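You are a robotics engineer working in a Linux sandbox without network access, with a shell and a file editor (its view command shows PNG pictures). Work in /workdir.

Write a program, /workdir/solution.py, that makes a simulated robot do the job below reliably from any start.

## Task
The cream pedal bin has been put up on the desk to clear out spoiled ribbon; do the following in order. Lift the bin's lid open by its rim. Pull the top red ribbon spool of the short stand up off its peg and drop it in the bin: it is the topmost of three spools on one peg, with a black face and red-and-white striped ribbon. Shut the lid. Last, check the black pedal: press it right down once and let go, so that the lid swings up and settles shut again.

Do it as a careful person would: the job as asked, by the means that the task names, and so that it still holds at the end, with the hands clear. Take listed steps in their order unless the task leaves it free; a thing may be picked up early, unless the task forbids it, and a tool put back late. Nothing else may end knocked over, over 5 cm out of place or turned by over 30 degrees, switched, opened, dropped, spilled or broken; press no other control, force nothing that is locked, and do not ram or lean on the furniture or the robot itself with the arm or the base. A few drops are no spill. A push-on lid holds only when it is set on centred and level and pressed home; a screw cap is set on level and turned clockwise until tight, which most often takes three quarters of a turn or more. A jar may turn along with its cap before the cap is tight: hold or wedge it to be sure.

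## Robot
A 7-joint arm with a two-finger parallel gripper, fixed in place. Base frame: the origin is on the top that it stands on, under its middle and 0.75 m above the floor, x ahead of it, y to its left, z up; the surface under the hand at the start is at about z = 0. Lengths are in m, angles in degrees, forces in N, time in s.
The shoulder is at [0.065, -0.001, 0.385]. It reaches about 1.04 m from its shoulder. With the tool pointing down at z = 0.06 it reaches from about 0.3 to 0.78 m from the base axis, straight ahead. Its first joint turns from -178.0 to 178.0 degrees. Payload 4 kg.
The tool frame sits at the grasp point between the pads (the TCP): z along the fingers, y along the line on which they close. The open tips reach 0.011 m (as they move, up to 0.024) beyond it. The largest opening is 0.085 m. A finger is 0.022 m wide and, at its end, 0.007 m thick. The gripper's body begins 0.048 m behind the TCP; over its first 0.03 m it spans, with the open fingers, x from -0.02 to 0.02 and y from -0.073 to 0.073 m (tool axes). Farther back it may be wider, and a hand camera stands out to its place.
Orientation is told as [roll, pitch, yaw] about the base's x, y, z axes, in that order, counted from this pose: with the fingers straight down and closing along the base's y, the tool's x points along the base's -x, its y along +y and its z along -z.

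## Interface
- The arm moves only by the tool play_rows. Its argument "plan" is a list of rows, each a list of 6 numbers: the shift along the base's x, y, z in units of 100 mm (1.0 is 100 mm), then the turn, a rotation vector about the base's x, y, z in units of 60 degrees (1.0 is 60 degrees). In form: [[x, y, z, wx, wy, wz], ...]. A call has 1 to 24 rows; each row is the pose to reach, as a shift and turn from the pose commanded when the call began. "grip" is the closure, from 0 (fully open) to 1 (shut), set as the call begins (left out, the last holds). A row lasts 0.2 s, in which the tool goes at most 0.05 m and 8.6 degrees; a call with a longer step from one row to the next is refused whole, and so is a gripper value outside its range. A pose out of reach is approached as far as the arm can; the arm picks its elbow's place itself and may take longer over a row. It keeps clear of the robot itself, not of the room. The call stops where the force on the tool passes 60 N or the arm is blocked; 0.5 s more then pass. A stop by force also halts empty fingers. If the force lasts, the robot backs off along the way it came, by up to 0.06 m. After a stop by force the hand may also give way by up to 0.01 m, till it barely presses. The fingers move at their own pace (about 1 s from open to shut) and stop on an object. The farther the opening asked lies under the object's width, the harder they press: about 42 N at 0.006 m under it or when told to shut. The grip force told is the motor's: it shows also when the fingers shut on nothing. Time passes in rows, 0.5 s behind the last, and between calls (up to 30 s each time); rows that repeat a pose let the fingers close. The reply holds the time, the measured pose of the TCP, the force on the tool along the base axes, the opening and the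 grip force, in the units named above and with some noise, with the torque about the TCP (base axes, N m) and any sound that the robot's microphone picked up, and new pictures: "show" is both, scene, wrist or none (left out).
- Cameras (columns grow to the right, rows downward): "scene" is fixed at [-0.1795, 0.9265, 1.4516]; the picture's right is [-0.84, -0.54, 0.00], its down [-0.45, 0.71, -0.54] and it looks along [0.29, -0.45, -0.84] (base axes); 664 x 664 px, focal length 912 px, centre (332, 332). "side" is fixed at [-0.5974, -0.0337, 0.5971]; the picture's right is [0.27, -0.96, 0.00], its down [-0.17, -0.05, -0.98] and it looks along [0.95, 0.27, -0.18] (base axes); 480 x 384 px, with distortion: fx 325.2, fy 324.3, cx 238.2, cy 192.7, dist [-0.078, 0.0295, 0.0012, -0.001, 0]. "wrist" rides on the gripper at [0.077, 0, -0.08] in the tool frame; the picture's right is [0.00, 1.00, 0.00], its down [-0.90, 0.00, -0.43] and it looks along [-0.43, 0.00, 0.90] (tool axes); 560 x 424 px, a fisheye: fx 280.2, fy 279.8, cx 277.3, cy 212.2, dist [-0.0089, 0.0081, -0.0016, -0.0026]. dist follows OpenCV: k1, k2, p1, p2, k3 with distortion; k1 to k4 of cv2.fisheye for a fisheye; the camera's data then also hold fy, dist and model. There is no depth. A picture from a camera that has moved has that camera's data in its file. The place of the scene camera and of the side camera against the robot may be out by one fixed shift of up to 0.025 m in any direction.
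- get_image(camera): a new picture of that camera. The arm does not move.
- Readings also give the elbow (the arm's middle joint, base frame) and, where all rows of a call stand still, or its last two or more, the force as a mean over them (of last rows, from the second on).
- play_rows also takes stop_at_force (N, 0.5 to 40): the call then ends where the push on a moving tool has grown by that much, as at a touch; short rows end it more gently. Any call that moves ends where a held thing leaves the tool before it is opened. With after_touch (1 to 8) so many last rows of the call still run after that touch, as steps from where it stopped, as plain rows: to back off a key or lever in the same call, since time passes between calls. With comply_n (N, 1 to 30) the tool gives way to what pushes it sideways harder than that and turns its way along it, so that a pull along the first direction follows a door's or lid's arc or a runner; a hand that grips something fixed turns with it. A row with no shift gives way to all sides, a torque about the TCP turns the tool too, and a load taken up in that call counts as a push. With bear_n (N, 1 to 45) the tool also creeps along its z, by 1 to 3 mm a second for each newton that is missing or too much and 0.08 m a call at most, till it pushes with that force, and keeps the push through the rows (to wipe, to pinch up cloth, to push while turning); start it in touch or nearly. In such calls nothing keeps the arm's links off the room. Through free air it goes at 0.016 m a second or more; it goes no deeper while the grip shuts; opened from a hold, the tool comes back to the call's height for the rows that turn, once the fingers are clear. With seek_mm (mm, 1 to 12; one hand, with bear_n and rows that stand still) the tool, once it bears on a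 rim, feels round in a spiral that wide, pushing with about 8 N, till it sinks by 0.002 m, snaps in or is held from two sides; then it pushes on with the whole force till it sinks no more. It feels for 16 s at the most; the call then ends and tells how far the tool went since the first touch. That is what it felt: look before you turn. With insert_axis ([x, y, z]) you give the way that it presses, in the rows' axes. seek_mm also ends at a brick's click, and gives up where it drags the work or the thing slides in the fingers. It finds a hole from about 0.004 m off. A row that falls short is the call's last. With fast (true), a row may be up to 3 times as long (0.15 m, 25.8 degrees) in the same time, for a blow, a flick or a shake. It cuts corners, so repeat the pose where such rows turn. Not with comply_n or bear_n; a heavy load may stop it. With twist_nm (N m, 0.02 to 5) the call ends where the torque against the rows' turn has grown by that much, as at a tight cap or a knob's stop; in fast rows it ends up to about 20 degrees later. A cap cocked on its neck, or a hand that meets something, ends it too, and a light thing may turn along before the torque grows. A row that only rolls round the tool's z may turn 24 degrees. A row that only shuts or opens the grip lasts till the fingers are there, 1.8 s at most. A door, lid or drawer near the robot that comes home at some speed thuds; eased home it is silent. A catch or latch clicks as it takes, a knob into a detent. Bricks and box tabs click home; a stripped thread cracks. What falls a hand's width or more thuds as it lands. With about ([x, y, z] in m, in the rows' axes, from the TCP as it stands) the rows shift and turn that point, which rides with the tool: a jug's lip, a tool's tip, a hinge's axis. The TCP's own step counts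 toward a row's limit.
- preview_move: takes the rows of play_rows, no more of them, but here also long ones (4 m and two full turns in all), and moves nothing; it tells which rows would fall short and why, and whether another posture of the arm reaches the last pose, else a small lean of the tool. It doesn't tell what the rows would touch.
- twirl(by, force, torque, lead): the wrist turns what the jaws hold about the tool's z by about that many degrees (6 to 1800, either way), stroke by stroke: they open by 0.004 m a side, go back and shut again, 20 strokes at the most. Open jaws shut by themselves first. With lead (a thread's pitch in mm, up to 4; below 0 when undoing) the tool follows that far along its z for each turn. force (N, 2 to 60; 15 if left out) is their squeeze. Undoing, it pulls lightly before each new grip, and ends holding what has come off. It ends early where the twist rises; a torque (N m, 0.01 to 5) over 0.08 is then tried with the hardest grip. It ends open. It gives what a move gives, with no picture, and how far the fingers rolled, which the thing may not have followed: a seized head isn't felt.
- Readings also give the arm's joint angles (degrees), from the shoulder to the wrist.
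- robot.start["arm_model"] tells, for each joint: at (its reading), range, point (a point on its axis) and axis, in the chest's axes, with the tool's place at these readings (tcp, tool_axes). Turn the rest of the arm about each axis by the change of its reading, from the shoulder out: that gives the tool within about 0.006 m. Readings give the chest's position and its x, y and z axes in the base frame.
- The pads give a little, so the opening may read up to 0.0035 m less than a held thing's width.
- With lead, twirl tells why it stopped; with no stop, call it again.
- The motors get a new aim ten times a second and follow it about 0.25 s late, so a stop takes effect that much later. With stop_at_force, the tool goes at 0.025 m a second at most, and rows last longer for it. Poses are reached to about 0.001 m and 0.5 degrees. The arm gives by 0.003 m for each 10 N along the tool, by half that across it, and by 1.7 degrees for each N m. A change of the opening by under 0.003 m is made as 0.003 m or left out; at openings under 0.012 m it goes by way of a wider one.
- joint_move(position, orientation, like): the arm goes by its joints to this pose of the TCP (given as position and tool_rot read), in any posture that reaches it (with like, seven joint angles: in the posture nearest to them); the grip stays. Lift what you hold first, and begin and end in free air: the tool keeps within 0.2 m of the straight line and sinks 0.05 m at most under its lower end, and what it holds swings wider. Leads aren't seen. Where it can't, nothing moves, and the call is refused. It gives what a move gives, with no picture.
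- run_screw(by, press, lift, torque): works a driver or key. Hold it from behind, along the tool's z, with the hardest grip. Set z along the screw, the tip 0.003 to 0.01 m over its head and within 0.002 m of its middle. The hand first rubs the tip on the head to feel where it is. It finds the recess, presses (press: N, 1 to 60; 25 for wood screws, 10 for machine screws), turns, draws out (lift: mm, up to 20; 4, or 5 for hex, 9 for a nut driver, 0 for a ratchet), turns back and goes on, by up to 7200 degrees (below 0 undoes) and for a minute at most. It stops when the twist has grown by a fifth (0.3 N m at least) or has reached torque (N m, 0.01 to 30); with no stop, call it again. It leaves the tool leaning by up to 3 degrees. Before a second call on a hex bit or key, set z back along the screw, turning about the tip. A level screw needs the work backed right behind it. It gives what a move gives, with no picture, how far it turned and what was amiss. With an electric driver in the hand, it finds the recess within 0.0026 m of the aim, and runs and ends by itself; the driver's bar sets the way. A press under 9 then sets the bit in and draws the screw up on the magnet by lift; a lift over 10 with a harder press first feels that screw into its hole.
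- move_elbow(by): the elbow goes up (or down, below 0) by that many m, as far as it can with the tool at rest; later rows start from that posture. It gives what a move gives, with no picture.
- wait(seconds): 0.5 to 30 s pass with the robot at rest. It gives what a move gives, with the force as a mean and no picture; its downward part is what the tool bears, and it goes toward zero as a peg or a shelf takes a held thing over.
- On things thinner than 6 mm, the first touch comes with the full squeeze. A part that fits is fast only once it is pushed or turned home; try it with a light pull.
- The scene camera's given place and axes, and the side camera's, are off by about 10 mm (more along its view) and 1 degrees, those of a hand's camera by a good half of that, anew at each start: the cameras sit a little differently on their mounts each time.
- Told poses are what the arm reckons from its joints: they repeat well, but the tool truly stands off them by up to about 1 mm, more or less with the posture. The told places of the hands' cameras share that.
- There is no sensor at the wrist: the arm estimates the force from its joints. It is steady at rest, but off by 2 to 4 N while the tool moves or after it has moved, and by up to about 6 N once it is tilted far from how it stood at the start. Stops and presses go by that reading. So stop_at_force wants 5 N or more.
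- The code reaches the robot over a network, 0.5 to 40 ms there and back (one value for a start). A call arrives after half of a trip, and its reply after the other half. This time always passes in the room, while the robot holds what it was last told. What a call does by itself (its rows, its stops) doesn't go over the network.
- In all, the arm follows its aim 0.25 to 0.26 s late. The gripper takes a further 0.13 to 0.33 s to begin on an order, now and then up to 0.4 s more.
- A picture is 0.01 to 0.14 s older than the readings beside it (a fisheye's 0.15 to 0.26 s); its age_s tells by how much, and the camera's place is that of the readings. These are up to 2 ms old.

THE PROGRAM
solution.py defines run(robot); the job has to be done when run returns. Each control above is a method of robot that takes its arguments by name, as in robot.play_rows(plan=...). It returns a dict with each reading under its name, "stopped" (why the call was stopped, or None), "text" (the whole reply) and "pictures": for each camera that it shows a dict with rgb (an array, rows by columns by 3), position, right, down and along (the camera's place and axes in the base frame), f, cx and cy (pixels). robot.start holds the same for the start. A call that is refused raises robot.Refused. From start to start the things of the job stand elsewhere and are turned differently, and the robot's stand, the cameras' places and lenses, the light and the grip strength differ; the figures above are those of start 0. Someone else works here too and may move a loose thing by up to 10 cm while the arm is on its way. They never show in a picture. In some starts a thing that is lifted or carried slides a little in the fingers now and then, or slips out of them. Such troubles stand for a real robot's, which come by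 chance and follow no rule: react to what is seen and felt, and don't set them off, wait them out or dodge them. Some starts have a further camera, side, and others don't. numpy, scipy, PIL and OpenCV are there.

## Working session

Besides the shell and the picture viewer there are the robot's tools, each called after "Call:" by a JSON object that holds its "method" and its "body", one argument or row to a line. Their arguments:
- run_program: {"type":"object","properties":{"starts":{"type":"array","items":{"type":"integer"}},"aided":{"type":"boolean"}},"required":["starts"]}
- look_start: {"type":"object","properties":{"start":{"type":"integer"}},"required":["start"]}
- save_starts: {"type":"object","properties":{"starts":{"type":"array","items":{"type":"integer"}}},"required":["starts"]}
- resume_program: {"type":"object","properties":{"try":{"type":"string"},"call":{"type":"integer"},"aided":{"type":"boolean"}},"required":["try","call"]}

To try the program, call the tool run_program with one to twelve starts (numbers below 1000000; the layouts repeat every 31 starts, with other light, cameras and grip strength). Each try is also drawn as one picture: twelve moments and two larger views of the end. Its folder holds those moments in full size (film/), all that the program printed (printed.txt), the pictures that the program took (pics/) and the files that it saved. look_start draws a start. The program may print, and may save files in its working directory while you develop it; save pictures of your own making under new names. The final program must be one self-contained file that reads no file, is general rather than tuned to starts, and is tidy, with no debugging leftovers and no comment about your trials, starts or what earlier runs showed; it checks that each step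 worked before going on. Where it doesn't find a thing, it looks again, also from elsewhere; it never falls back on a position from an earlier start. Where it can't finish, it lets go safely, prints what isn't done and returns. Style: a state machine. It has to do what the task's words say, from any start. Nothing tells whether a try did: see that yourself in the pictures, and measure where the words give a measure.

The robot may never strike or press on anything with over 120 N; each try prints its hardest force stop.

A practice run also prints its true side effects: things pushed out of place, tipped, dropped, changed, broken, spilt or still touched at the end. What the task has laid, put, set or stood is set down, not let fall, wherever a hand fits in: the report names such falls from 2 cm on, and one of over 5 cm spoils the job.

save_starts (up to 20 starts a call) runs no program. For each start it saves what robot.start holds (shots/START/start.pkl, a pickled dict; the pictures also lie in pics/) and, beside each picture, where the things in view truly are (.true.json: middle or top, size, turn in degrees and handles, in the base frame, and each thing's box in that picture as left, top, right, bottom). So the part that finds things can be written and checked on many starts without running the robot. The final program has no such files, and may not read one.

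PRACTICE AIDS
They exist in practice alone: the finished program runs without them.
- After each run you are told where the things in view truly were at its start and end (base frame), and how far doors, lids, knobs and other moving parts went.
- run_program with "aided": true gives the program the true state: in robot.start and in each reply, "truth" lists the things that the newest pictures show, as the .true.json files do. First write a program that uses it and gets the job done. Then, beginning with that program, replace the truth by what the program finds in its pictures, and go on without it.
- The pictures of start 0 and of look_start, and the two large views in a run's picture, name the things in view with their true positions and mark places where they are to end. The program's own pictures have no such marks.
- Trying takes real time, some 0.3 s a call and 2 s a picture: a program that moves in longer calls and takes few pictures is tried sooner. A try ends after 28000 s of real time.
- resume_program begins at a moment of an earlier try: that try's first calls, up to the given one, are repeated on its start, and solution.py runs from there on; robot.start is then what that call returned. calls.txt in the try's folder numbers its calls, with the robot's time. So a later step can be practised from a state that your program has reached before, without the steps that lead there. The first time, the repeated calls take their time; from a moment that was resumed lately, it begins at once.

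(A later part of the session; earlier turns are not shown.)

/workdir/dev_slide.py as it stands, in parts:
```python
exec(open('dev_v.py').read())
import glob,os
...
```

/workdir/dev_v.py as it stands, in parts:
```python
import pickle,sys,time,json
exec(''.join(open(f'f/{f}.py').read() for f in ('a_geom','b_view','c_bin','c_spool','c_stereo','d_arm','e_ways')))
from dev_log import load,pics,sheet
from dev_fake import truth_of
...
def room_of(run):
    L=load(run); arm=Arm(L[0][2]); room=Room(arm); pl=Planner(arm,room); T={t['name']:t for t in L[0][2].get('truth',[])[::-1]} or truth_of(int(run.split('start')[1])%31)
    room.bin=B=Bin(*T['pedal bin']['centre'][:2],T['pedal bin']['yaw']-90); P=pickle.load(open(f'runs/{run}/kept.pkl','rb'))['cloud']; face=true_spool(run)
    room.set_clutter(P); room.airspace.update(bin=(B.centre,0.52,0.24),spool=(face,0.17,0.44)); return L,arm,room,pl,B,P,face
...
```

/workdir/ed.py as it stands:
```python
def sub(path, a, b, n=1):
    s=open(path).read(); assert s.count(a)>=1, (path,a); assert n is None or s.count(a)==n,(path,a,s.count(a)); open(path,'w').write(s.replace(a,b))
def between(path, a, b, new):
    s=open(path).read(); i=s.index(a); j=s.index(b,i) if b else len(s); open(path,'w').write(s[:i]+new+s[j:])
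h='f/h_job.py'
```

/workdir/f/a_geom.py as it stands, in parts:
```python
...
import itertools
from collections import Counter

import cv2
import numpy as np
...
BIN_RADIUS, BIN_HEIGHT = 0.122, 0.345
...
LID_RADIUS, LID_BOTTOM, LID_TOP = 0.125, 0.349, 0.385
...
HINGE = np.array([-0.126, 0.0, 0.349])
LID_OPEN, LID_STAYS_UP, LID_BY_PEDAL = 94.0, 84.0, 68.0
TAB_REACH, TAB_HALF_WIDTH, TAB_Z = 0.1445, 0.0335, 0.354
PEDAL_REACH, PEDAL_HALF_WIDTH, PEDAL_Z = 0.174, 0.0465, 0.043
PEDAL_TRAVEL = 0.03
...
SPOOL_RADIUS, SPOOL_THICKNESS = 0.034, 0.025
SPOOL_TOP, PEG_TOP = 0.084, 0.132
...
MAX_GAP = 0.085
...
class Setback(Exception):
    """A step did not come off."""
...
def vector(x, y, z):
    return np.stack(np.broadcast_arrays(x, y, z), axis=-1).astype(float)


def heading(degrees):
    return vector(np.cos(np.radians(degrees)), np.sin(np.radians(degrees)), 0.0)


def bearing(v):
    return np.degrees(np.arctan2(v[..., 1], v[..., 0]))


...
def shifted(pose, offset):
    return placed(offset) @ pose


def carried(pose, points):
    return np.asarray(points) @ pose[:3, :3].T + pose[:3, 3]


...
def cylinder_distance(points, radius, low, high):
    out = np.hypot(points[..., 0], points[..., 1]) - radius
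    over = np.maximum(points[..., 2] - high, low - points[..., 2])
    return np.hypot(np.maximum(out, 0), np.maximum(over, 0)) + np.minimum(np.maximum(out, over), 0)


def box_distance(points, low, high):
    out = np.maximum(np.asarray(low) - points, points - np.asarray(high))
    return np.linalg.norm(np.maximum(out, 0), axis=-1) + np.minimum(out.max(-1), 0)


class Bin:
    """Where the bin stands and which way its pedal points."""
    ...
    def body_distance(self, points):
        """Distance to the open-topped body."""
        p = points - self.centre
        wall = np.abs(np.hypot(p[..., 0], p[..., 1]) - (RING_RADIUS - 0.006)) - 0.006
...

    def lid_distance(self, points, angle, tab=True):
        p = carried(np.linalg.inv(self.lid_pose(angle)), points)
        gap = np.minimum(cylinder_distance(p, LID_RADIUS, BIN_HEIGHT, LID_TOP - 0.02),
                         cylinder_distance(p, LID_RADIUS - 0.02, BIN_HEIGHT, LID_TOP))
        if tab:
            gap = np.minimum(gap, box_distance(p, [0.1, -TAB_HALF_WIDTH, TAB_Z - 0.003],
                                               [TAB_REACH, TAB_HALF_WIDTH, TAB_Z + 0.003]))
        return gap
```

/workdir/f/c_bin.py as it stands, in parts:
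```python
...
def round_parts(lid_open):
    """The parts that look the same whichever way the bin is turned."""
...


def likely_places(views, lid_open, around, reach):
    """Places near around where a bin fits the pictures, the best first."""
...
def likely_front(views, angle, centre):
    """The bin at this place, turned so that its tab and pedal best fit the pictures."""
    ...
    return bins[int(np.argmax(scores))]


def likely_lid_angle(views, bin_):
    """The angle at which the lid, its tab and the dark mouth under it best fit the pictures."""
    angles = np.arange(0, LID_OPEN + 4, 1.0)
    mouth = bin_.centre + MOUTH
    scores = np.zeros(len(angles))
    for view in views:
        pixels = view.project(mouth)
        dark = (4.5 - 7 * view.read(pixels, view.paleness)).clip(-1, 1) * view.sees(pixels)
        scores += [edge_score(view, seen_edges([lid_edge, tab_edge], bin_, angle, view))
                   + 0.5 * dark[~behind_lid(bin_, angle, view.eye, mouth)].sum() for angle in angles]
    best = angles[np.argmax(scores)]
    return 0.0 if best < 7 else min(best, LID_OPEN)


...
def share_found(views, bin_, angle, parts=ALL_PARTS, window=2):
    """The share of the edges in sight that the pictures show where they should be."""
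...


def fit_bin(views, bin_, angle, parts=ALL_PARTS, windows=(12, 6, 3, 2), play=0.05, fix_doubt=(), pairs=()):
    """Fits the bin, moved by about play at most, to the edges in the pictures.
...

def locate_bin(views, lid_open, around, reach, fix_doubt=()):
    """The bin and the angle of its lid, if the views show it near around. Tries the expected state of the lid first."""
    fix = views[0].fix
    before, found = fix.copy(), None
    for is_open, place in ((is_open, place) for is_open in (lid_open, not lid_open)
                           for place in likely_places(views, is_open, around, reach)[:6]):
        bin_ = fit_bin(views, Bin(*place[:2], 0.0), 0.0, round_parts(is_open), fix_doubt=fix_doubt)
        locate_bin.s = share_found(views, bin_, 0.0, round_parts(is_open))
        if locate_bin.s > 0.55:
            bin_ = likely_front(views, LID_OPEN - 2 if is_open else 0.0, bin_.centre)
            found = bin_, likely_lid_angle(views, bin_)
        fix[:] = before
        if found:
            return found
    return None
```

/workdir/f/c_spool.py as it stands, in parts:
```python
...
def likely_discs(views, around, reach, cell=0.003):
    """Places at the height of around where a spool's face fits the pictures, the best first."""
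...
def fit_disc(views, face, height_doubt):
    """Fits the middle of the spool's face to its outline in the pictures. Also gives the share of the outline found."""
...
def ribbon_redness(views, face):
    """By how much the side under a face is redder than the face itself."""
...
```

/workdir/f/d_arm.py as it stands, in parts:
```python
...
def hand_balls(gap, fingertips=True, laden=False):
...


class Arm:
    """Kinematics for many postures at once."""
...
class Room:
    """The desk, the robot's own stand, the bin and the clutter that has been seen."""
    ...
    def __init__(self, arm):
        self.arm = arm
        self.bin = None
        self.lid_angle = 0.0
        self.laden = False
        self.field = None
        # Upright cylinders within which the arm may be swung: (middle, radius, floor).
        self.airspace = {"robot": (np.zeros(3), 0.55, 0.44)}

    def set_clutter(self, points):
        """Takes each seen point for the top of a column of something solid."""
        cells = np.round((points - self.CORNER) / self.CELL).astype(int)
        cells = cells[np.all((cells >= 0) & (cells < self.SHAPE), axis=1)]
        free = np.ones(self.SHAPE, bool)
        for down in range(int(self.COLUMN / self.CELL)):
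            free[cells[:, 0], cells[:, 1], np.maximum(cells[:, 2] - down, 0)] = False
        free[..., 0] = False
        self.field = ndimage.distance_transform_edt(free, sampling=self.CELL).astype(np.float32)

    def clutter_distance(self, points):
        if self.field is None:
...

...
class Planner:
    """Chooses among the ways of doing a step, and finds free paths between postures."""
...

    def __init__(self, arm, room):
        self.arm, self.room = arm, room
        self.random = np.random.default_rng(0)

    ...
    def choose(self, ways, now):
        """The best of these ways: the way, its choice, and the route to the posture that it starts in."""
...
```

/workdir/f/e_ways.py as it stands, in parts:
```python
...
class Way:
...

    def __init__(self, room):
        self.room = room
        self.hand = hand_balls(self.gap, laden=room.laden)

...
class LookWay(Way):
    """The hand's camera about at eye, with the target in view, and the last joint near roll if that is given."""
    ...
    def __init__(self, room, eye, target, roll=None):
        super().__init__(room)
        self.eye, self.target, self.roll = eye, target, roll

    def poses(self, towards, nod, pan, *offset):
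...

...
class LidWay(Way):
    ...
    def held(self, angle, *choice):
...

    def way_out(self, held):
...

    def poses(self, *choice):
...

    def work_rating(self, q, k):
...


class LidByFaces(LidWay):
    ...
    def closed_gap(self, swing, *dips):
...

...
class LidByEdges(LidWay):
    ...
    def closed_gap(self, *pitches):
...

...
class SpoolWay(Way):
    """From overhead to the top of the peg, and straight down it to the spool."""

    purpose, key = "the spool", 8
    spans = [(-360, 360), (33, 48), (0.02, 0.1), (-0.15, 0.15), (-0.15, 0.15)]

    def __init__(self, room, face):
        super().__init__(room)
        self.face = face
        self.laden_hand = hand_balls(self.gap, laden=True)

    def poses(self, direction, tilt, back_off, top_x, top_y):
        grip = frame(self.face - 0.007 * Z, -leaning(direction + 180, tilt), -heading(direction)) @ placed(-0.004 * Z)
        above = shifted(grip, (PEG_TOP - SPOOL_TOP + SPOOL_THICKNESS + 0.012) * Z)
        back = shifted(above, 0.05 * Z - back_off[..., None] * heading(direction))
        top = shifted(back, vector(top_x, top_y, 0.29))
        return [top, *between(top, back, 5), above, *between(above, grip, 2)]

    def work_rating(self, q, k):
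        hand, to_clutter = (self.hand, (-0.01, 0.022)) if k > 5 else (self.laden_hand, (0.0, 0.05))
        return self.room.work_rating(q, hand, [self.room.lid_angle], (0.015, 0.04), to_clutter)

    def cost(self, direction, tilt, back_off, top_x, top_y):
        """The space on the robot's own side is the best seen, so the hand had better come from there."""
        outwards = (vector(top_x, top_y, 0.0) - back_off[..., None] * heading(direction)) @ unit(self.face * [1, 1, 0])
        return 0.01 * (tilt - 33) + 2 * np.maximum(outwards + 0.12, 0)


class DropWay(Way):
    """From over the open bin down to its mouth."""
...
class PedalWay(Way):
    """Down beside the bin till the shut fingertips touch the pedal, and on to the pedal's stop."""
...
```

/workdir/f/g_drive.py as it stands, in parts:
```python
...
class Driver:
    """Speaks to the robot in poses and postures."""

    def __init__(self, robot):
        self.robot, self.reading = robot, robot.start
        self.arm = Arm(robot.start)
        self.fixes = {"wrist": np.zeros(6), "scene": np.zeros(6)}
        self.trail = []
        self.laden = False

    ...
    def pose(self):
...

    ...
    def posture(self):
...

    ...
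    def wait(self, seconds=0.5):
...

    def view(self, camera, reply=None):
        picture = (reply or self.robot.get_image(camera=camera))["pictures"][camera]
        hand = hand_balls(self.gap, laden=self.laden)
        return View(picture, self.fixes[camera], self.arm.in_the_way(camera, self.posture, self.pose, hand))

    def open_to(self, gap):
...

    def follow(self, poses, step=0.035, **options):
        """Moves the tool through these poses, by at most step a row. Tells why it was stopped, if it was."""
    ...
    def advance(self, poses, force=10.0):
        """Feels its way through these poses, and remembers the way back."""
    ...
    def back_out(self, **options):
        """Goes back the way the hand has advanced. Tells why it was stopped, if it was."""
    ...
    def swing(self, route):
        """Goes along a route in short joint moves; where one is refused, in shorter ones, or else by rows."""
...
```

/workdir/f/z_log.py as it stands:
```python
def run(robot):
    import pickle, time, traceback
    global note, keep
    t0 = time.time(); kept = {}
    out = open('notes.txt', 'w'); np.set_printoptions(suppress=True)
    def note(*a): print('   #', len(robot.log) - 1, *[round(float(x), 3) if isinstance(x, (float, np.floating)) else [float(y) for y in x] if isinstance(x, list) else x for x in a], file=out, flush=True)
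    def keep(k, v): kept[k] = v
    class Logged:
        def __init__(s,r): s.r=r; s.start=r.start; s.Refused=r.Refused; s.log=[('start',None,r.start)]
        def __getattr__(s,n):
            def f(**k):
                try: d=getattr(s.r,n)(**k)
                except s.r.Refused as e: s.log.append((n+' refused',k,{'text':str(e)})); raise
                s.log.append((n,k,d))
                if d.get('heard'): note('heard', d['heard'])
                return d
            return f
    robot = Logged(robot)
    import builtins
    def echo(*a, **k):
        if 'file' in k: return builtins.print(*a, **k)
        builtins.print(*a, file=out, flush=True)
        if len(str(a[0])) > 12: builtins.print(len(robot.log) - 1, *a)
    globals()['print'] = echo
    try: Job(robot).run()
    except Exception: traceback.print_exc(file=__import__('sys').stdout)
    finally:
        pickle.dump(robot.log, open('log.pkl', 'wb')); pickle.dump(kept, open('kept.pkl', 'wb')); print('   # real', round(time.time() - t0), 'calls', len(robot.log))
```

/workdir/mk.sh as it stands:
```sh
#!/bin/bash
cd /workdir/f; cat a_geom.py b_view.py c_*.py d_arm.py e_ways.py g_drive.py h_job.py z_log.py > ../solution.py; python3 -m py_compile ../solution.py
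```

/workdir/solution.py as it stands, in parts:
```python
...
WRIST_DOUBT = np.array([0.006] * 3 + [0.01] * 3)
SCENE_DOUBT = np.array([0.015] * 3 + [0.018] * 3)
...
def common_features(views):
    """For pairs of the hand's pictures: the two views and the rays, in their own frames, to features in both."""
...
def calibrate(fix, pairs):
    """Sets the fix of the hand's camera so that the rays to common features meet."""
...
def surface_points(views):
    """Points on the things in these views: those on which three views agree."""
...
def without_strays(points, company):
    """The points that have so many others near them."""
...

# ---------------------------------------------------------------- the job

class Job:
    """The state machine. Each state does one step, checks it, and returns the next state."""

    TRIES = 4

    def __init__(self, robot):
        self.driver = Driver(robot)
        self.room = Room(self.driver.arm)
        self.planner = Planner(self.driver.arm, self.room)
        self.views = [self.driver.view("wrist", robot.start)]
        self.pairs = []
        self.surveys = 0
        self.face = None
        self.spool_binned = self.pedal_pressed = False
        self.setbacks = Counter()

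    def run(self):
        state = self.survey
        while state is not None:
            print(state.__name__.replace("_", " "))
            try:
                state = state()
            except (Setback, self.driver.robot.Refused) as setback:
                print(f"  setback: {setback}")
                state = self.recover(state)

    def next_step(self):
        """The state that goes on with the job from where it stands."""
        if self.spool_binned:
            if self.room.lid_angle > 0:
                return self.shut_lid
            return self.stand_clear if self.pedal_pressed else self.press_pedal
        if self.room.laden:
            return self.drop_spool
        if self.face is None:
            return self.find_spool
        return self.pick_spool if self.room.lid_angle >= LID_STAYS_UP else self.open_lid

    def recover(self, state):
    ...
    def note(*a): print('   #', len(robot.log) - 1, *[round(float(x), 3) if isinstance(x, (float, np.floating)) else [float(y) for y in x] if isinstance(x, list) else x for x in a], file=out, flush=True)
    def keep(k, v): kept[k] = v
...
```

```bash
cd /workdir; python3 - <<'E'
from ed import *
g='f/g_drive.py'
sub(g,'''    def __init__(self, robot):
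        self.robot, self.reading = robot, robot.start
        self.arm = Arm(robot.start)
''','''    def __init__(self, robot, room):
        self.robot, self.reading = robot, robot.start
        self.room, self.arm = room, room.arm
''')
sub(g,'        self.laden = False\n','')
sub(g,'laden=self.laden','laden=self.room.laden')
sub('f/d_arm.py','''    def __init__(self, arm, room):
        self.arm, self.room = arm, room
''','''    def __init__(self, room):
        self.room, self.arm = room, room.arm
''')
sub('dev_v.py','Planner(arm,room)','Planner(room)')
between('f/c_bin.py','def locate_bin',None,'''def locate_bin(views, lid_open, around, reach, fix_doubt=()):
    """The bin, and whether its lid is open, if the views show it near around. Tries the expected lid first."""
    fix = views[0].fix
    before = fix.copy()
    for is_open in (lid_open, not lid_open):
        for place in likely_places(views, is_open, around, reach)[:6]:
            bin_ = fit_bin(views, Bin(*place[:2], 0.0), 0.0, round_parts(is_open), fix_doubt=fix_doubt)
            found = share_found(views, bin_, 0.0, round_parts(is_open)) > 0.55
            if found:
                bin_ = likely_front(views, LID_UP if is_open else 0.0, bin_.centre)
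            fix[:] = before
            if found:
                return bin_, is_open
    return None, lid_open


def calibrate_on_bin(views, bin_, angle):
    """Sets the fix of the fixed camera from the first of its views that shows the bin well; tells if one did."""
    fix = views[0].fix
    before = fix.copy()
    for view in views:
        fix[:] = 0
        told = likely_places([view], angle > 0, bin_.centre, 0.1)[0]
        fix[:3] = (bin_.centre - told) @ view.told[:3, :3]
        fit_bin([view], bin_, angle, play=1e-5, fix_doubt=SCENE_DOUBT)
        if share_found([view], bin_, angle) > 0.6:
            return True
    fix[:] = before
    return False
''')
sub('f/a_geom.py','LID_OPEN, LID_STAYS_UP, LID_BY_PEDAL = 94.0, 84.0, 68.0','LID_STOP, LID_UP, LID_BY_PEDAL, LID_DOUBT = 94.0, 92.0, 68.0, 7.0')
sub('f/c_bin.py','return 0.0 if best < 7 else min(best, LID_OPEN)','return 0.0 if best < LID_DOUBT else min(best, LID_STOP)')
sub('f/c_bin.py','LID_OPEN','LID_STOP',None); sub('f/e_ways.py','LID_OPEN','LID_STOP',None)
sub('f/e_ways.py','''    purpose, key = "the spool", 8
    spans = [(-360, 360), (33, 48), (0.02, 0.1), (-0.15, 0.15), (-0.15, 0.15)]

    def __init__(self, room, face):
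        super().__init__(room)
        self.face = face
''','''    purpose, key = "the spool", 8

    def __init__(self, room, face):
        super().__init__(room)
        self.face = face
        self.least_tilt = 33 if face[2] == SPOOL_TOP else 0
        self.spans = [(-360, 360), (self.least_tilt, 48), (0.02, 0.1), (-0.15, 0.15), (-0.15, 0.15)]
''')
sub('f/e_ways.py','0.01 * (tilt - 33)','0.01 * (tilt - self.least_tilt)')
sub('f/e_ways.py','"""From overhead to the top of the peg, and straight down it to the spool."""','"""From overhead to above the spool, and straight down to it. On the peg the hand leans, to keep off its top."""')
open('f/c_spool.py','a').write('''

def locate_spool(views, around, reach, height_doubt):
    """The middle of a black face with red ribbon under it, near around and at about its height; or None."""
    for place in likely_discs(views, around, reach)[:6]:
        face, share = fit_disc(views, place, height_doubt)
        note('disc', face.round(4), share, ribbon_redness(views, face))
        if share > 0.65 and abs(face[2] - around[2]) < 0.012 and ribbon_redness(views, face) > 0.03:
            face[2] = SPOOL_TOP if abs(face[2] - SPOOL_TOP) < 0.01 else max(face[2], SPOOL_THICKNESS)
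            return face
    return None
''')
open(h,'w').write('''
# ---------------------------------------------------------------- the job

class Job:
    """The state machine. Each state does one step, checks it, and returns the next state."""

    TRIES, SURVEYS = 5, 3

    def __init__(self, robot):
        self.room = Room(Arm(robot.start))
        self.driver = Driver(robot, self.room)
        self.planner = Planner(self.room)
        self.cameras = ["wrist"]
        self.views, self.pairs, self.surveys = [self.driver.view("wrist", robot.start)], [], 0
        self.clutter, self.company = np.zeros((0, 3)), 100
        self.face = self.peg = None
        self.spool_binned = self.lost_by_bin = self.pedal_pressed = False

    def run(self):
        state, setbacks = self.survey, Counter()
        while state is not None:
            print(state.__name__.replace("_", " "))
            try:
                state = state()
            except (Setback, self.driver.robot.Refused) as setback:
                print(f"  setback: {setback}")
                setbacks[state] += 1
                state = self.recover if setbacks[state] < self.TRIES else self.give_up

    def next_step(self):
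        """The state that goes on with the job from where it stands."""
        if self.spool_binned:
            if self.room.lid_angle > 0:
                return self.shut_lid
            return self.stand_clear if self.pedal_pressed else self.press_pedal
        if self.face is None:
            return self.find_spool
        if self.room.lid_angle < LID_UP - LID_DOUBT:
            return self.set_spool_down if self.room.laden else self.open_lid
        return self.drop_spool if self.room.laden else self.pick_spool

    # ---- what the states share

    def reach(self, *ways):
        """Swings to the start of the best of these ways. Gives that way and its choice."""
        way, choice, route = self.planner.choose(ways, self.driver.posture)
        if not self.room.laden and abs(self.driver.gap - way.gap) > 0.004:
            self.driver.open_to(way.gap)
        self.driver.swing(route)
        return way, choice

    def reach_through_clutter(self, *ways):
        """As reach. If there is no way, more of the clutter's thinly seen points are taken for strays next time."""
        try:
            return self.reach(*ways)
        except NoWay:
            self.company *= 2
            self.room.set_clutter(without_strays(self.clutter, self.company))
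            raise

    def look(self, sights):
        """The hand's views from each (eye, target, roll) that it can reach."""
        views = []
        for eye, target, roll in sights:
            with suppress(NoWay):
                self.reach(LookWay(self.room, eye, target, roll))
                self.driver.wait()
                views.append(self.driver.view("wrist"))
        if not views:
            raise Setback("the arm finds no place to look from")
        return views

    def glimpse_bin(self, views, fix_doubt=()):
        """Places the bin roughly, if these views show it anywhere. A known bin is not taken to have spun round."""
        room = self.room
        bin_, is_open = locate_bin(views, room.lid_angle > 0, np.zeros(3), 1.0, fix_doubt)
        if bin_ is not None:
            spun = room.field is not None and heading(bin_.front) @ heading(room.bin.front) < 0.7
            room.set_bin(Bin(*bin_.centre[:2], room.bin.front) if spun else bin_, LID_UP if is_open else 0.0)
        return bin_ is not None

    def check_bin(self):
        """Makes sure that the bin and its lid stand as expected, and follows a slight shift."""
        before, expected = self.room.bin, self.room.lid_angle
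        self.driver.wait()
        views = [self.driver.view(camera) for camera in self.cameras]
        bin_ = fit_bin(views, before, expected, windows=(5, 3, 2), play=0.002)
        angle = likely_lid_angle(views, bin_)
        shift = np.abs(bin_.pose - before.pose)[:2] @ [PEDAL_REACH, 0, 0, 1]
        note('check', shift.round(4), angle, share_found(views, bin_, angle), [round(share_found([v], bin_, angle), 2) for v in views], bin_.centre.round(4), round(bin_.front, 1))
        if np.linalg.norm(shift) > 0.008 or share_found(views, bin_, angle) < 0.45:
            raise Setback("the bin is not where it was")
        self.room.set_bin(bin_, angle)
        if abs(angle - expected) > LID_DOUBT:
            raise Setback(f"the lid stands at {angle:.0f} degrees")

    def move_lid(self, opening):
        """Takes the lid by the tab on its rim and eases it open or shut."""
        driver, room = self.driver, self.room
        way, choice = self.reach_through_clutter(*[kind(room, opening, side)
                                                   for kind in (LidByFaces, LidByEdges) for side in (1, -1)])
        note(type(way).__name__, way.side, choice.round(), self.planner.worst)
        self.check_bin()
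        arc = [way.held(angle, *choice) for angle in np.linspace(room.lid_angle, way.widest if opening else 4.0, 24)]
        driver.advance([way.way_out(arc[0])[0], arc[0]])
        driver.trail = []
        driver.open_to(way.closed_gap(*choice))
        stopped = driver.follow(arc[1:], stop_at_force=20)
        note('arc', driver.reading['ft_force'], driver.gap, stopped)
        if not opening and not stopped:
            driver.follow([way.held(-0.5, *choice)], step=0.001, stop_at_force=5)
            note('home', driver.reading['ft_force'], driver.reading['stopped'])
        driver.open_to(way.gap)
        driver.follow(way.way_out(driver.pose), step=0.015)
        room.lid_angle = LID_UP if opening else 0.0
        self.check_bin()

    def glimpse_spool(self):
        """The spool's face in the views so far: at the top of its stack or, once it has been handled, off the peg."""
        face = locate_spool(self.views, vector(0.1, 0.0, SPOOL_TOP), 0.75, 0.01)
        if face is not None or self.peg is None:
            return face
        for height in np.arange(SPOOL_THICKNESS, 0.23, 0.015):
            face = locate_spool(self.views, vector(0.1, 0.0, height), 0.75, 0.01)
            if face is not None and np.linalg.norm((face - self.peg)[:2]) > SPOOL_RADIUS:
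                return face
        return None

    def forget_spool(self):
        self.face, self.views, self.surveys = None, [], 0

    def check_spool(self):
        """Makes sure that the spool is still where it was seen, and refines its place."""
        self.driver.wait()
        face = locate_spool([self.driver.view("wrist")], self.face, 0.07, 0.0005)
        if face is None or np.linalg.norm(face - self.face) > 0.012:
            self.forget_spool()
            raise Setback("the spool is not where it was")
        self.face = face

    def holds_spool(self):
        """Feels for the spool with the fingers. If it has left them, opens them and reckons where it fell."""
        driver, room = self.driver, self.room
        driver.open_to(0.0)
        room.laden = SPOOL_THICKNESS - 0.006 < driver.gap < 2 * SPOOL_RADIUS + 0.005
        note('hold', driver.gap)
        if not room.laden:
            driver.open_to(MAX_GAP)
            off_middle = np.linalg.norm((driver.pose[:3, 3] - room.bin.centre)[:2])
            self.spool_binned, self.lost_by_bin = off_middle < BIN_RADIUS / 2, off_middle < 1.5 * BIN_RADIUS
            self.forget_spool()
        return room.laden

    def map_clutter(self):
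        """Adds what the latest views show to the clutter, but for the bin, the spool and its peg."""
        room = self.room
        points = np.vstack([self.clutter, surface_points(self.views[-16:])])
        own = np.minimum.reduce([cylinder_distance(points - room.bin.centre, LID_RADIUS, 0.0, LID_TOP) - 0.025,
                                 room.bin.lid_distance(points, room.lid_angle) - 0.025,
                                 room.bin.pedal_distance(points) - 0.02,
                                 cylinder_distance(points - self.face, SPOOL_RADIUS, -SPOOL_TOP, 0.0) - 0.015,
                                 cylinder_distance(points - self.face, 0.005, 0.0, PEG_TOP - SPOOL_TOP) - 0.015])
        self.clutter = points[own > 0]; keep('cloud', self.clutter)
        room.set_clutter(without_strays(self.clutter, self.company))

    # ---- the states

    def survey(self):
        """Looks over the desk from an arc of places, rolling the hand so that its camera can be calibrated."""
        seen = self.glimpse_bin([self.driver.view("scene")], SCENE_DOUBT)
        last = max(bearing(self.room.bin.centre) - 25, 10) if seen and not self.surveys else 120
        bearings = np.linspace(-65 - 25 * min(self.surveys, 2), last, 9 if last > 90 else 6)
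        rolls = np.sign(self.driver.posture[6]) * np.linspace(2.6, -0.9, len(bearings))
        self.surveys += 1
        self.views = self.views[-10:] + self.look(
            [(0.37 * heading(way) + 0.6 * Z, (0.5 + 0.12 * (k % 2)) * heading(way) + 0.12 * Z, roll)
             for k, (way, roll) in enumerate(zip(bearings, rolls))])
        self.pairs = common_features(self.views)
        calibrate(self.driver.fixes["wrist"], self.pairs)
        return self.find_bin

    def find_bin(self):
        """Finds the bin, then measures it from three sides and calibrates both cameras on it."""
        room, driver = self.room, self.driver
        scene = driver.view("scene")
        if not self.glimpse_bin([scene], () if "scene" in self.cameras else SCENE_DOUBT) and room.bin is None:
            if not self.glimpse_bin(self.views[-9:]):
                raise Setback("the bin is nowhere to be seen")
        note('rough', room.bin.centre.round(3), room.bin.front, room.lid_angle)
        height = 0.68 if room.lid_angle else 0.6
        sights = [(carried(room.bin.pose, 0.27 * heading(way) + height * Z), carried(room.bin.pose, [0.1, 0, 0.25]), None)
                  for way in (-50, 0, 50)]
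        views = self.look(sorted(sights, key=lambda sight: np.linalg.norm(sight[0] - driver.pose[:3, 3])))
        if self.face is None and self.views:
            self.views += views
            self.pairs = common_features(self.views)
        bin_, _ = locate_bin(views, room.lid_angle > 0, room.bin.centre, 0.1)
        if bin_ is None:
            self.glimpse_bin(self.views[-9:] + views)
            raise Setback("the bin is not where it seemed to be")
        angle = likely_lid_angle(views, bin_)
        bin_ = fit_bin(views, bin_, angle, windows=(8, 4, 2, 2), fix_doubt=WRIST_DOUBT, pairs=self.pairs)
        note('bin', bin_.centre.round(4), round(bin_.front, 1), angle, [round(share_found([v], bin_, angle), 2) for v in views], share_found(views, bin_, angle, [tab_edge, pedal_edge]), (views[0].fix * 1000).round(1))
        if min(share_found([view], bin_, angle) for view in views) < 0.35:
            raise Setback("the views of the bin do not agree")
        room.set_bin(bin_, angle)
        if calibrate_on_bin([driver.view("scene"), scene], bin_, angle):
            self.cameras = ["scene", "wrist"]
        note('scene', (scene.fix * 1000).round(), share_found([scene], bin_, angle), len(self.cameras))
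        return self.next_step()

    def find_spool(self):
        """Finds the spool, looks at it from several sides, and maps the clutter from all these views."""
        rough = self.glimpse_spool() if self.views else None
        if rough is None:
            if self.surveys < self.SURVEYS:
                return self.survey
            if not self.lost_by_bin:
                print("  the spool is nowhere to be seen")
                return self.give_up
            print("  the spool slipped out at the bin's mouth and is not on the desk: it is taken to be in the bin")
            self.spool_binned = True
            return self.next_step()
        self.room.airspace["spool"] = (rough, 0.17, 0.44)
        views = self.look([(rough * [1, 1, 0] + out * heading(bearing(-rough) + way) + height * Z, rough + 0.1 * Z, None)
                           for way, out, height in ((-55, 0.2, 0.56), (-20, 0.26, 0.6), (15, 0.19, 0.57), (50, 0.24, 0.58))])
        self.views += views
        self.face = locate_spool(views, rough, 0.16, 0.01)
        if self.face is None:
            self.forget_spool()
            raise Setback("the spool is not where it seemed to be")
        self.map_clutter()
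        return self.next_step()

    def open_lid(self):
        self.move_lid(opening=True)
        return self.next_step()

    def pick_spool(self):
        driver = self.driver
        way, choice = self.reach_through_clutter(SpoolWay(self.room, self.face))
        note('spool', choice.round(2), self.planner.worst)
        for leg in (slice(1, 5), slice(5, 7)):
            driver.advance(way.poses(*choice)[leg])
            self.check_spool()
            way.face = self.face
        driver.advance(way.poses(*choice)[6:])
        if self.peg is None:
            self.peg = self.face
        driver.open_to(0.0)
        note('gap', driver.gap)
        if abs(driver.gap - 2 * SPOOL_RADIUS) > 0.006:
            driver.open_to(MAX_GAP)
            raise Setback("the fingers did not close on the spool")
        stopped = driver.back_out(stop_at_force=20)
        note('gap', driver.gap, stopped)
        if stopped and driver.pose[2, 3] < PEG_TOP:
            driver.open_to(MAX_GAP)
            raise Setback("the spool did not come up: " + stopped)
        if not self.holds_spool() or stopped:
            raise Setback("the spool did not come away with the hand")
        return self.next_step()

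    def drop_spool(self):
        driver = self.driver
        way, choice = self.reach_through_clutter(DropWay(self.room))
        note('drop', choice.round(2), self.planner.worst, driver.gap)
        self.check_bin()
        driver.advance(way.poses(*choice)[1:])
        driver.open_to(MAX_GAP)
        driver.wait()
        if self.holds_spool():
            raise Setback("the spool has stayed in the fingers")
        driver.back_out()
        return self.next_step()

    def shut_lid(self):
        self.move_lid(opening=False)
        return self.next_step()

    def press_pedal(self):
        """Presses in small steps till the force rises at the pedal's stop, then lets it up gently."""
        driver = self.driver
        way, choice = self.reach_through_clutter(PedalWay(self.room))
        note('pedal', choice.round(2), self.planner.worst)
        self.check_bin()
        driver.advance(way.poses(*choice)[1:6])
        self.check_bin()
        touch = way.poses(*choice)[6]
        driver.advance([shifted(touch, 0.008 * Z)])
        driver.wait()
        unloaded = driver.lift
        driver.advance([shifted(touch, -0.02 * Z)], force=28)
        pushes = []
        while len(pushes) < 16 and (not pushes or pushes[-1] < min(min(pushes) + 11, 28)):
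            driver.follow([shifted(driver.pose, -0.002 * Z)])
            driver.wait()
            pushes.append(driver.lift - unloaded)
        depth = touch[2, 3] - driver.pose[2, 3]
        swung = likely_lid_angle([driver.view("scene")], self.room.bin)
        note(np.round(pushes), 'depth', depth, 'swung', swung, driver.reading['ft_force'])
        self.pedal_pressed = abs(swung - LID_BY_PEDAL) < LID_DOUBT or abs(depth - PEDAL_TRAVEL) < 0.006 and pushes[0] > 5
        driver.follow([shifted(touch, 0.008 * Z)], step=0.002)
        driver.back_out()
        if not self.pedal_pressed:
            raise Setback("the pedal did not go right down")
        return self.next_step()

    def stand_clear(self):
        """Takes the hand well away, and sees that the lid has settled shut."""
        centre = self.room.bin.centre
        self.reach(LookWay(self.room, 0.4 * heading(bearing(centre) - 35) + 0.62 * Z, centre + 0.3 * Z))
        self.check_bin()
        print("The job is done.")

    def set_spool_down(self):
        """Frees the hand: lays the spool on the most open part of the desk in front of the robot."""
        driver, room = self.driver, self.room
        spots = np.vstack([out * heading(np.arange(-60, 61, 5.0)) for out in (0.33, 0.37, 0.41, 0.45)]) + 0.1 * Z
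        free = np.minimum(room.clutter_distance(spots), room.bin.body_distance(spots) - 0.05)
        face = vector(*spots[free.argmax(), :2], SPOOL_THICKNESS + 0.003)
        way, choice = self.reach(SpoolWay(room, face))
        driver.advance(way.poses(*choice)[1:7])
        with suppress(Setback):
            driver.advance(way.poses(*choice)[7:], force=6)
        driver.open_to(MAX_GAP)
        room.laden, self.face = False, face
        driver.back_out()
        return self.next_step()

    def recover(self):
        """Goes back to free air, and measures the bin anew before going on."""
        if self.room.laden:
            self.holds_spool()
        self.driver.back_out()
        return self.survey if self.room.bin is None else self.find_bin

    def give_up(self):
        with suppress(Setback, self.driver.robot.Refused):
            self.recover()
            if self.room.laden:
                self.set_spool_down()
        steps = {"the spool is not in the bin": self.spool_binned, "the lid is not shut": self.room.lid_angle == 0,
                 "the pedal has not been tried": self.pedal_pressed, "the hand still holds the spool": not self.room.laden}
        undone = [step for step, done in steps.items() if not done]
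        print("Not done: " + "; ".join(undone or ["the last look at the lid"]) + ".")
''')
sub('f/a_geom.py','from collections import Counter\n','from collections import Counter\nfrom contextlib import suppress\n')
sub('f/a_geom.py','''    def lid_distance(self''','''    def pedal_distance(self, points):
        return box_distance(carried(np.linalg.inv(self.pose), points), [0, -PEDAL_HALF_WIDTH, 0],
                            [PEDAL_REACH, PEDAL_HALF_WIDTH, PEDAL_Z])

    def lid_distance(self''')
sub('f/d_arm.py','''    def set_clutter(self, points):''','''    def set_bin(self, bin_, lid_angle):
        """Till the clutter has been mapped, the arm keeps high over the bin."""
        self.bin, self.lid_angle = bin_, lid_angle
        self.airspace["bin"] = (bin_.centre, 0.45, 0.42) if self.field is None else (bin_.centre, 0.52, 0.24)

    def set_clutter(self, points):''')
sub('f/d_arm.py','''sampling=self.CELL).astype(np.float32)
''','''sampling=self.CELL).astype(np.float32)
        self.set_bin(self.bin, self.lid_angle)
''')
sub('f/e_ways.py','''        self.eye, self.target, self.roll = eye, target, roll
''','''        self.eye = eye - heading(bearing(eye)) * max(0.0, np.hypot(*eye[:2]) - 0.66)
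        self.target, self.roll = target, roll
''')
sub('dev_v.py',"import pickle,sys,time,json\n","import pickle,sys,time,json\ndef note(*a): pass\n")
E
./mk.sh; python3 -m pyflakes solution.py 2>&1 | head
```

```text
python3.13: No module named pyflakes
```

```bash
cd /workdir; python3 - <<'E'
from ed import *
between('f/e_ways.py','''    def __init__(self, room, face):''','''    def poses(self, direction''','''    def __init__(self, room, face, tilts):
        super().__init__(room)
        self.face, self.least_tilt = face, tilts[0]
        self.spans = [(-360, 360), tilts, (0.02, 0.1), (-0.15, 0.15), (-0.15, 0.15)]

''')
sub('f/e_ways.py','''        hand, to_clutter = (self.hand, (-0.01, 0.022)) if k > 5 else (self.laden_hand, (0.0, 0.05))
        return self.room.work_rating(q, hand, [self.room.lid_angle], (0.015, 0.04), to_clutter)
''','''        return self.room.work_rating(q, hand_balls(self.gap, laden=k < 6), [self.room.lid_angle], (0.015, 0.04),
                                     (0.0, 0.05) if k < 6 else (-0.01, 0.022))
''')
sub('f/e_ways.py','"""From overhead to above the spool, and straight down to it. On the peg the hand leans, to keep off its top."""','"""From overhead to above the spool, and straight down to it, with the hand leaning by an angle within tilts."""')
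sub(h,'''    def pick_spool(self):
        driver = self.driver
        way, choice = self.reach_through_clutter(SpoolWay(self.room, self.face))
''','''    def pick_spool(self):
        """Takes the spool across its rim and lifts it straight up. At the peg the hand leans, to keep off its top."""
        driver = self.driver
        tilts = (33 if self.face[2] == SPOOL_TOP else 0, 48)
        way, choice = self.reach_through_clutter(SpoolWay(self.room, self.face, tilts))
        self.grip_tilt = choice[1]
''')
sub(h,'SpoolWay(room, face))','SpoolWay(room, face, (self.grip_tilt, self.grip_tilt)))')
sub(h,'self.face = self.peg = None','self.face = self.peg = self.grip_tilt = None')
sub('f/z_log.py','''    try: Job(robot).run()
''','''    try: hooked(robot, note).run()
''')
open('f/y_hook.py','w').write('''

def hooked(robot, note):
    import os
    job = Job(robot); n = int(os.getcwd().split('start')[-1]) if 'start' in os.getcwd() else -1
    kind = {200: 'peg', 201: 'lift', 202: 'carry', 203: 'carry2', 204: 'open_lid', 205: 'drop_spool', 206: 'shut_lid', 207: 'press_pedal', 208: 'giveup'}.get(n)
    note('hook', kind, os.getcwd())
    d = job.driver; fired = []
    def slip():
        fired.append(1); d.open_to(MAX_GAP); d.wait(); d.open_to(0.0); note('SLIP at', d.pose[:3, 3].round(3))
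    if kind in ('peg', 'lift'):
        back = d.back_out
        def back_out(**o):
            if o and not fired:
                k = 1 if kind == 'peg' else 4
                t, d.trail = d.trail[:-k], d.trail[-k:]; back(**o); d.trail = t; slip(); return 'the held thing left the tool'
            return back(**o)
        d.back_out = back_out
    if kind in ('carry', 'carry2'):
        jm = d.joint_move; cnt = []
        def joint_move(p):
            ok = jm(p)
            if job.room.laden and not fired and ok:
                cnt.append(1)
                if len(cnt) == (1 if kind == 'carry' else 2): slip(); d.reading['stopped'] = 'the held thing left the tool'
            return ok
        d.joint_move = joint_move
    if kind in ('open_lid', 'drop_spool', 'shut_lid', 'press_pedal', 'giveup'):
        name = 'drop_spool' if kind == 'giveup' else kind; orig = getattr(job, name)
        def state():
            if kind == 'giveup': return job.give_up
            if not fired:
                fired.append(1); b = job.room.bin; c = b.centre + 0.07 * heading(b.front + 60)
                job.room.set_bin(Bin(*c[:2], b.front + 10), job.room.lid_angle); note('BELIEF moved')
            return orig()
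        state.__name__ = name; setattr(job, name, state)
    return job
''')
E
sed -i 's/h_job.py z_log.py/h_job.py y_hook.py z_log.py/' mk.sh; ./mk.sh
```

```text
(no output)
```

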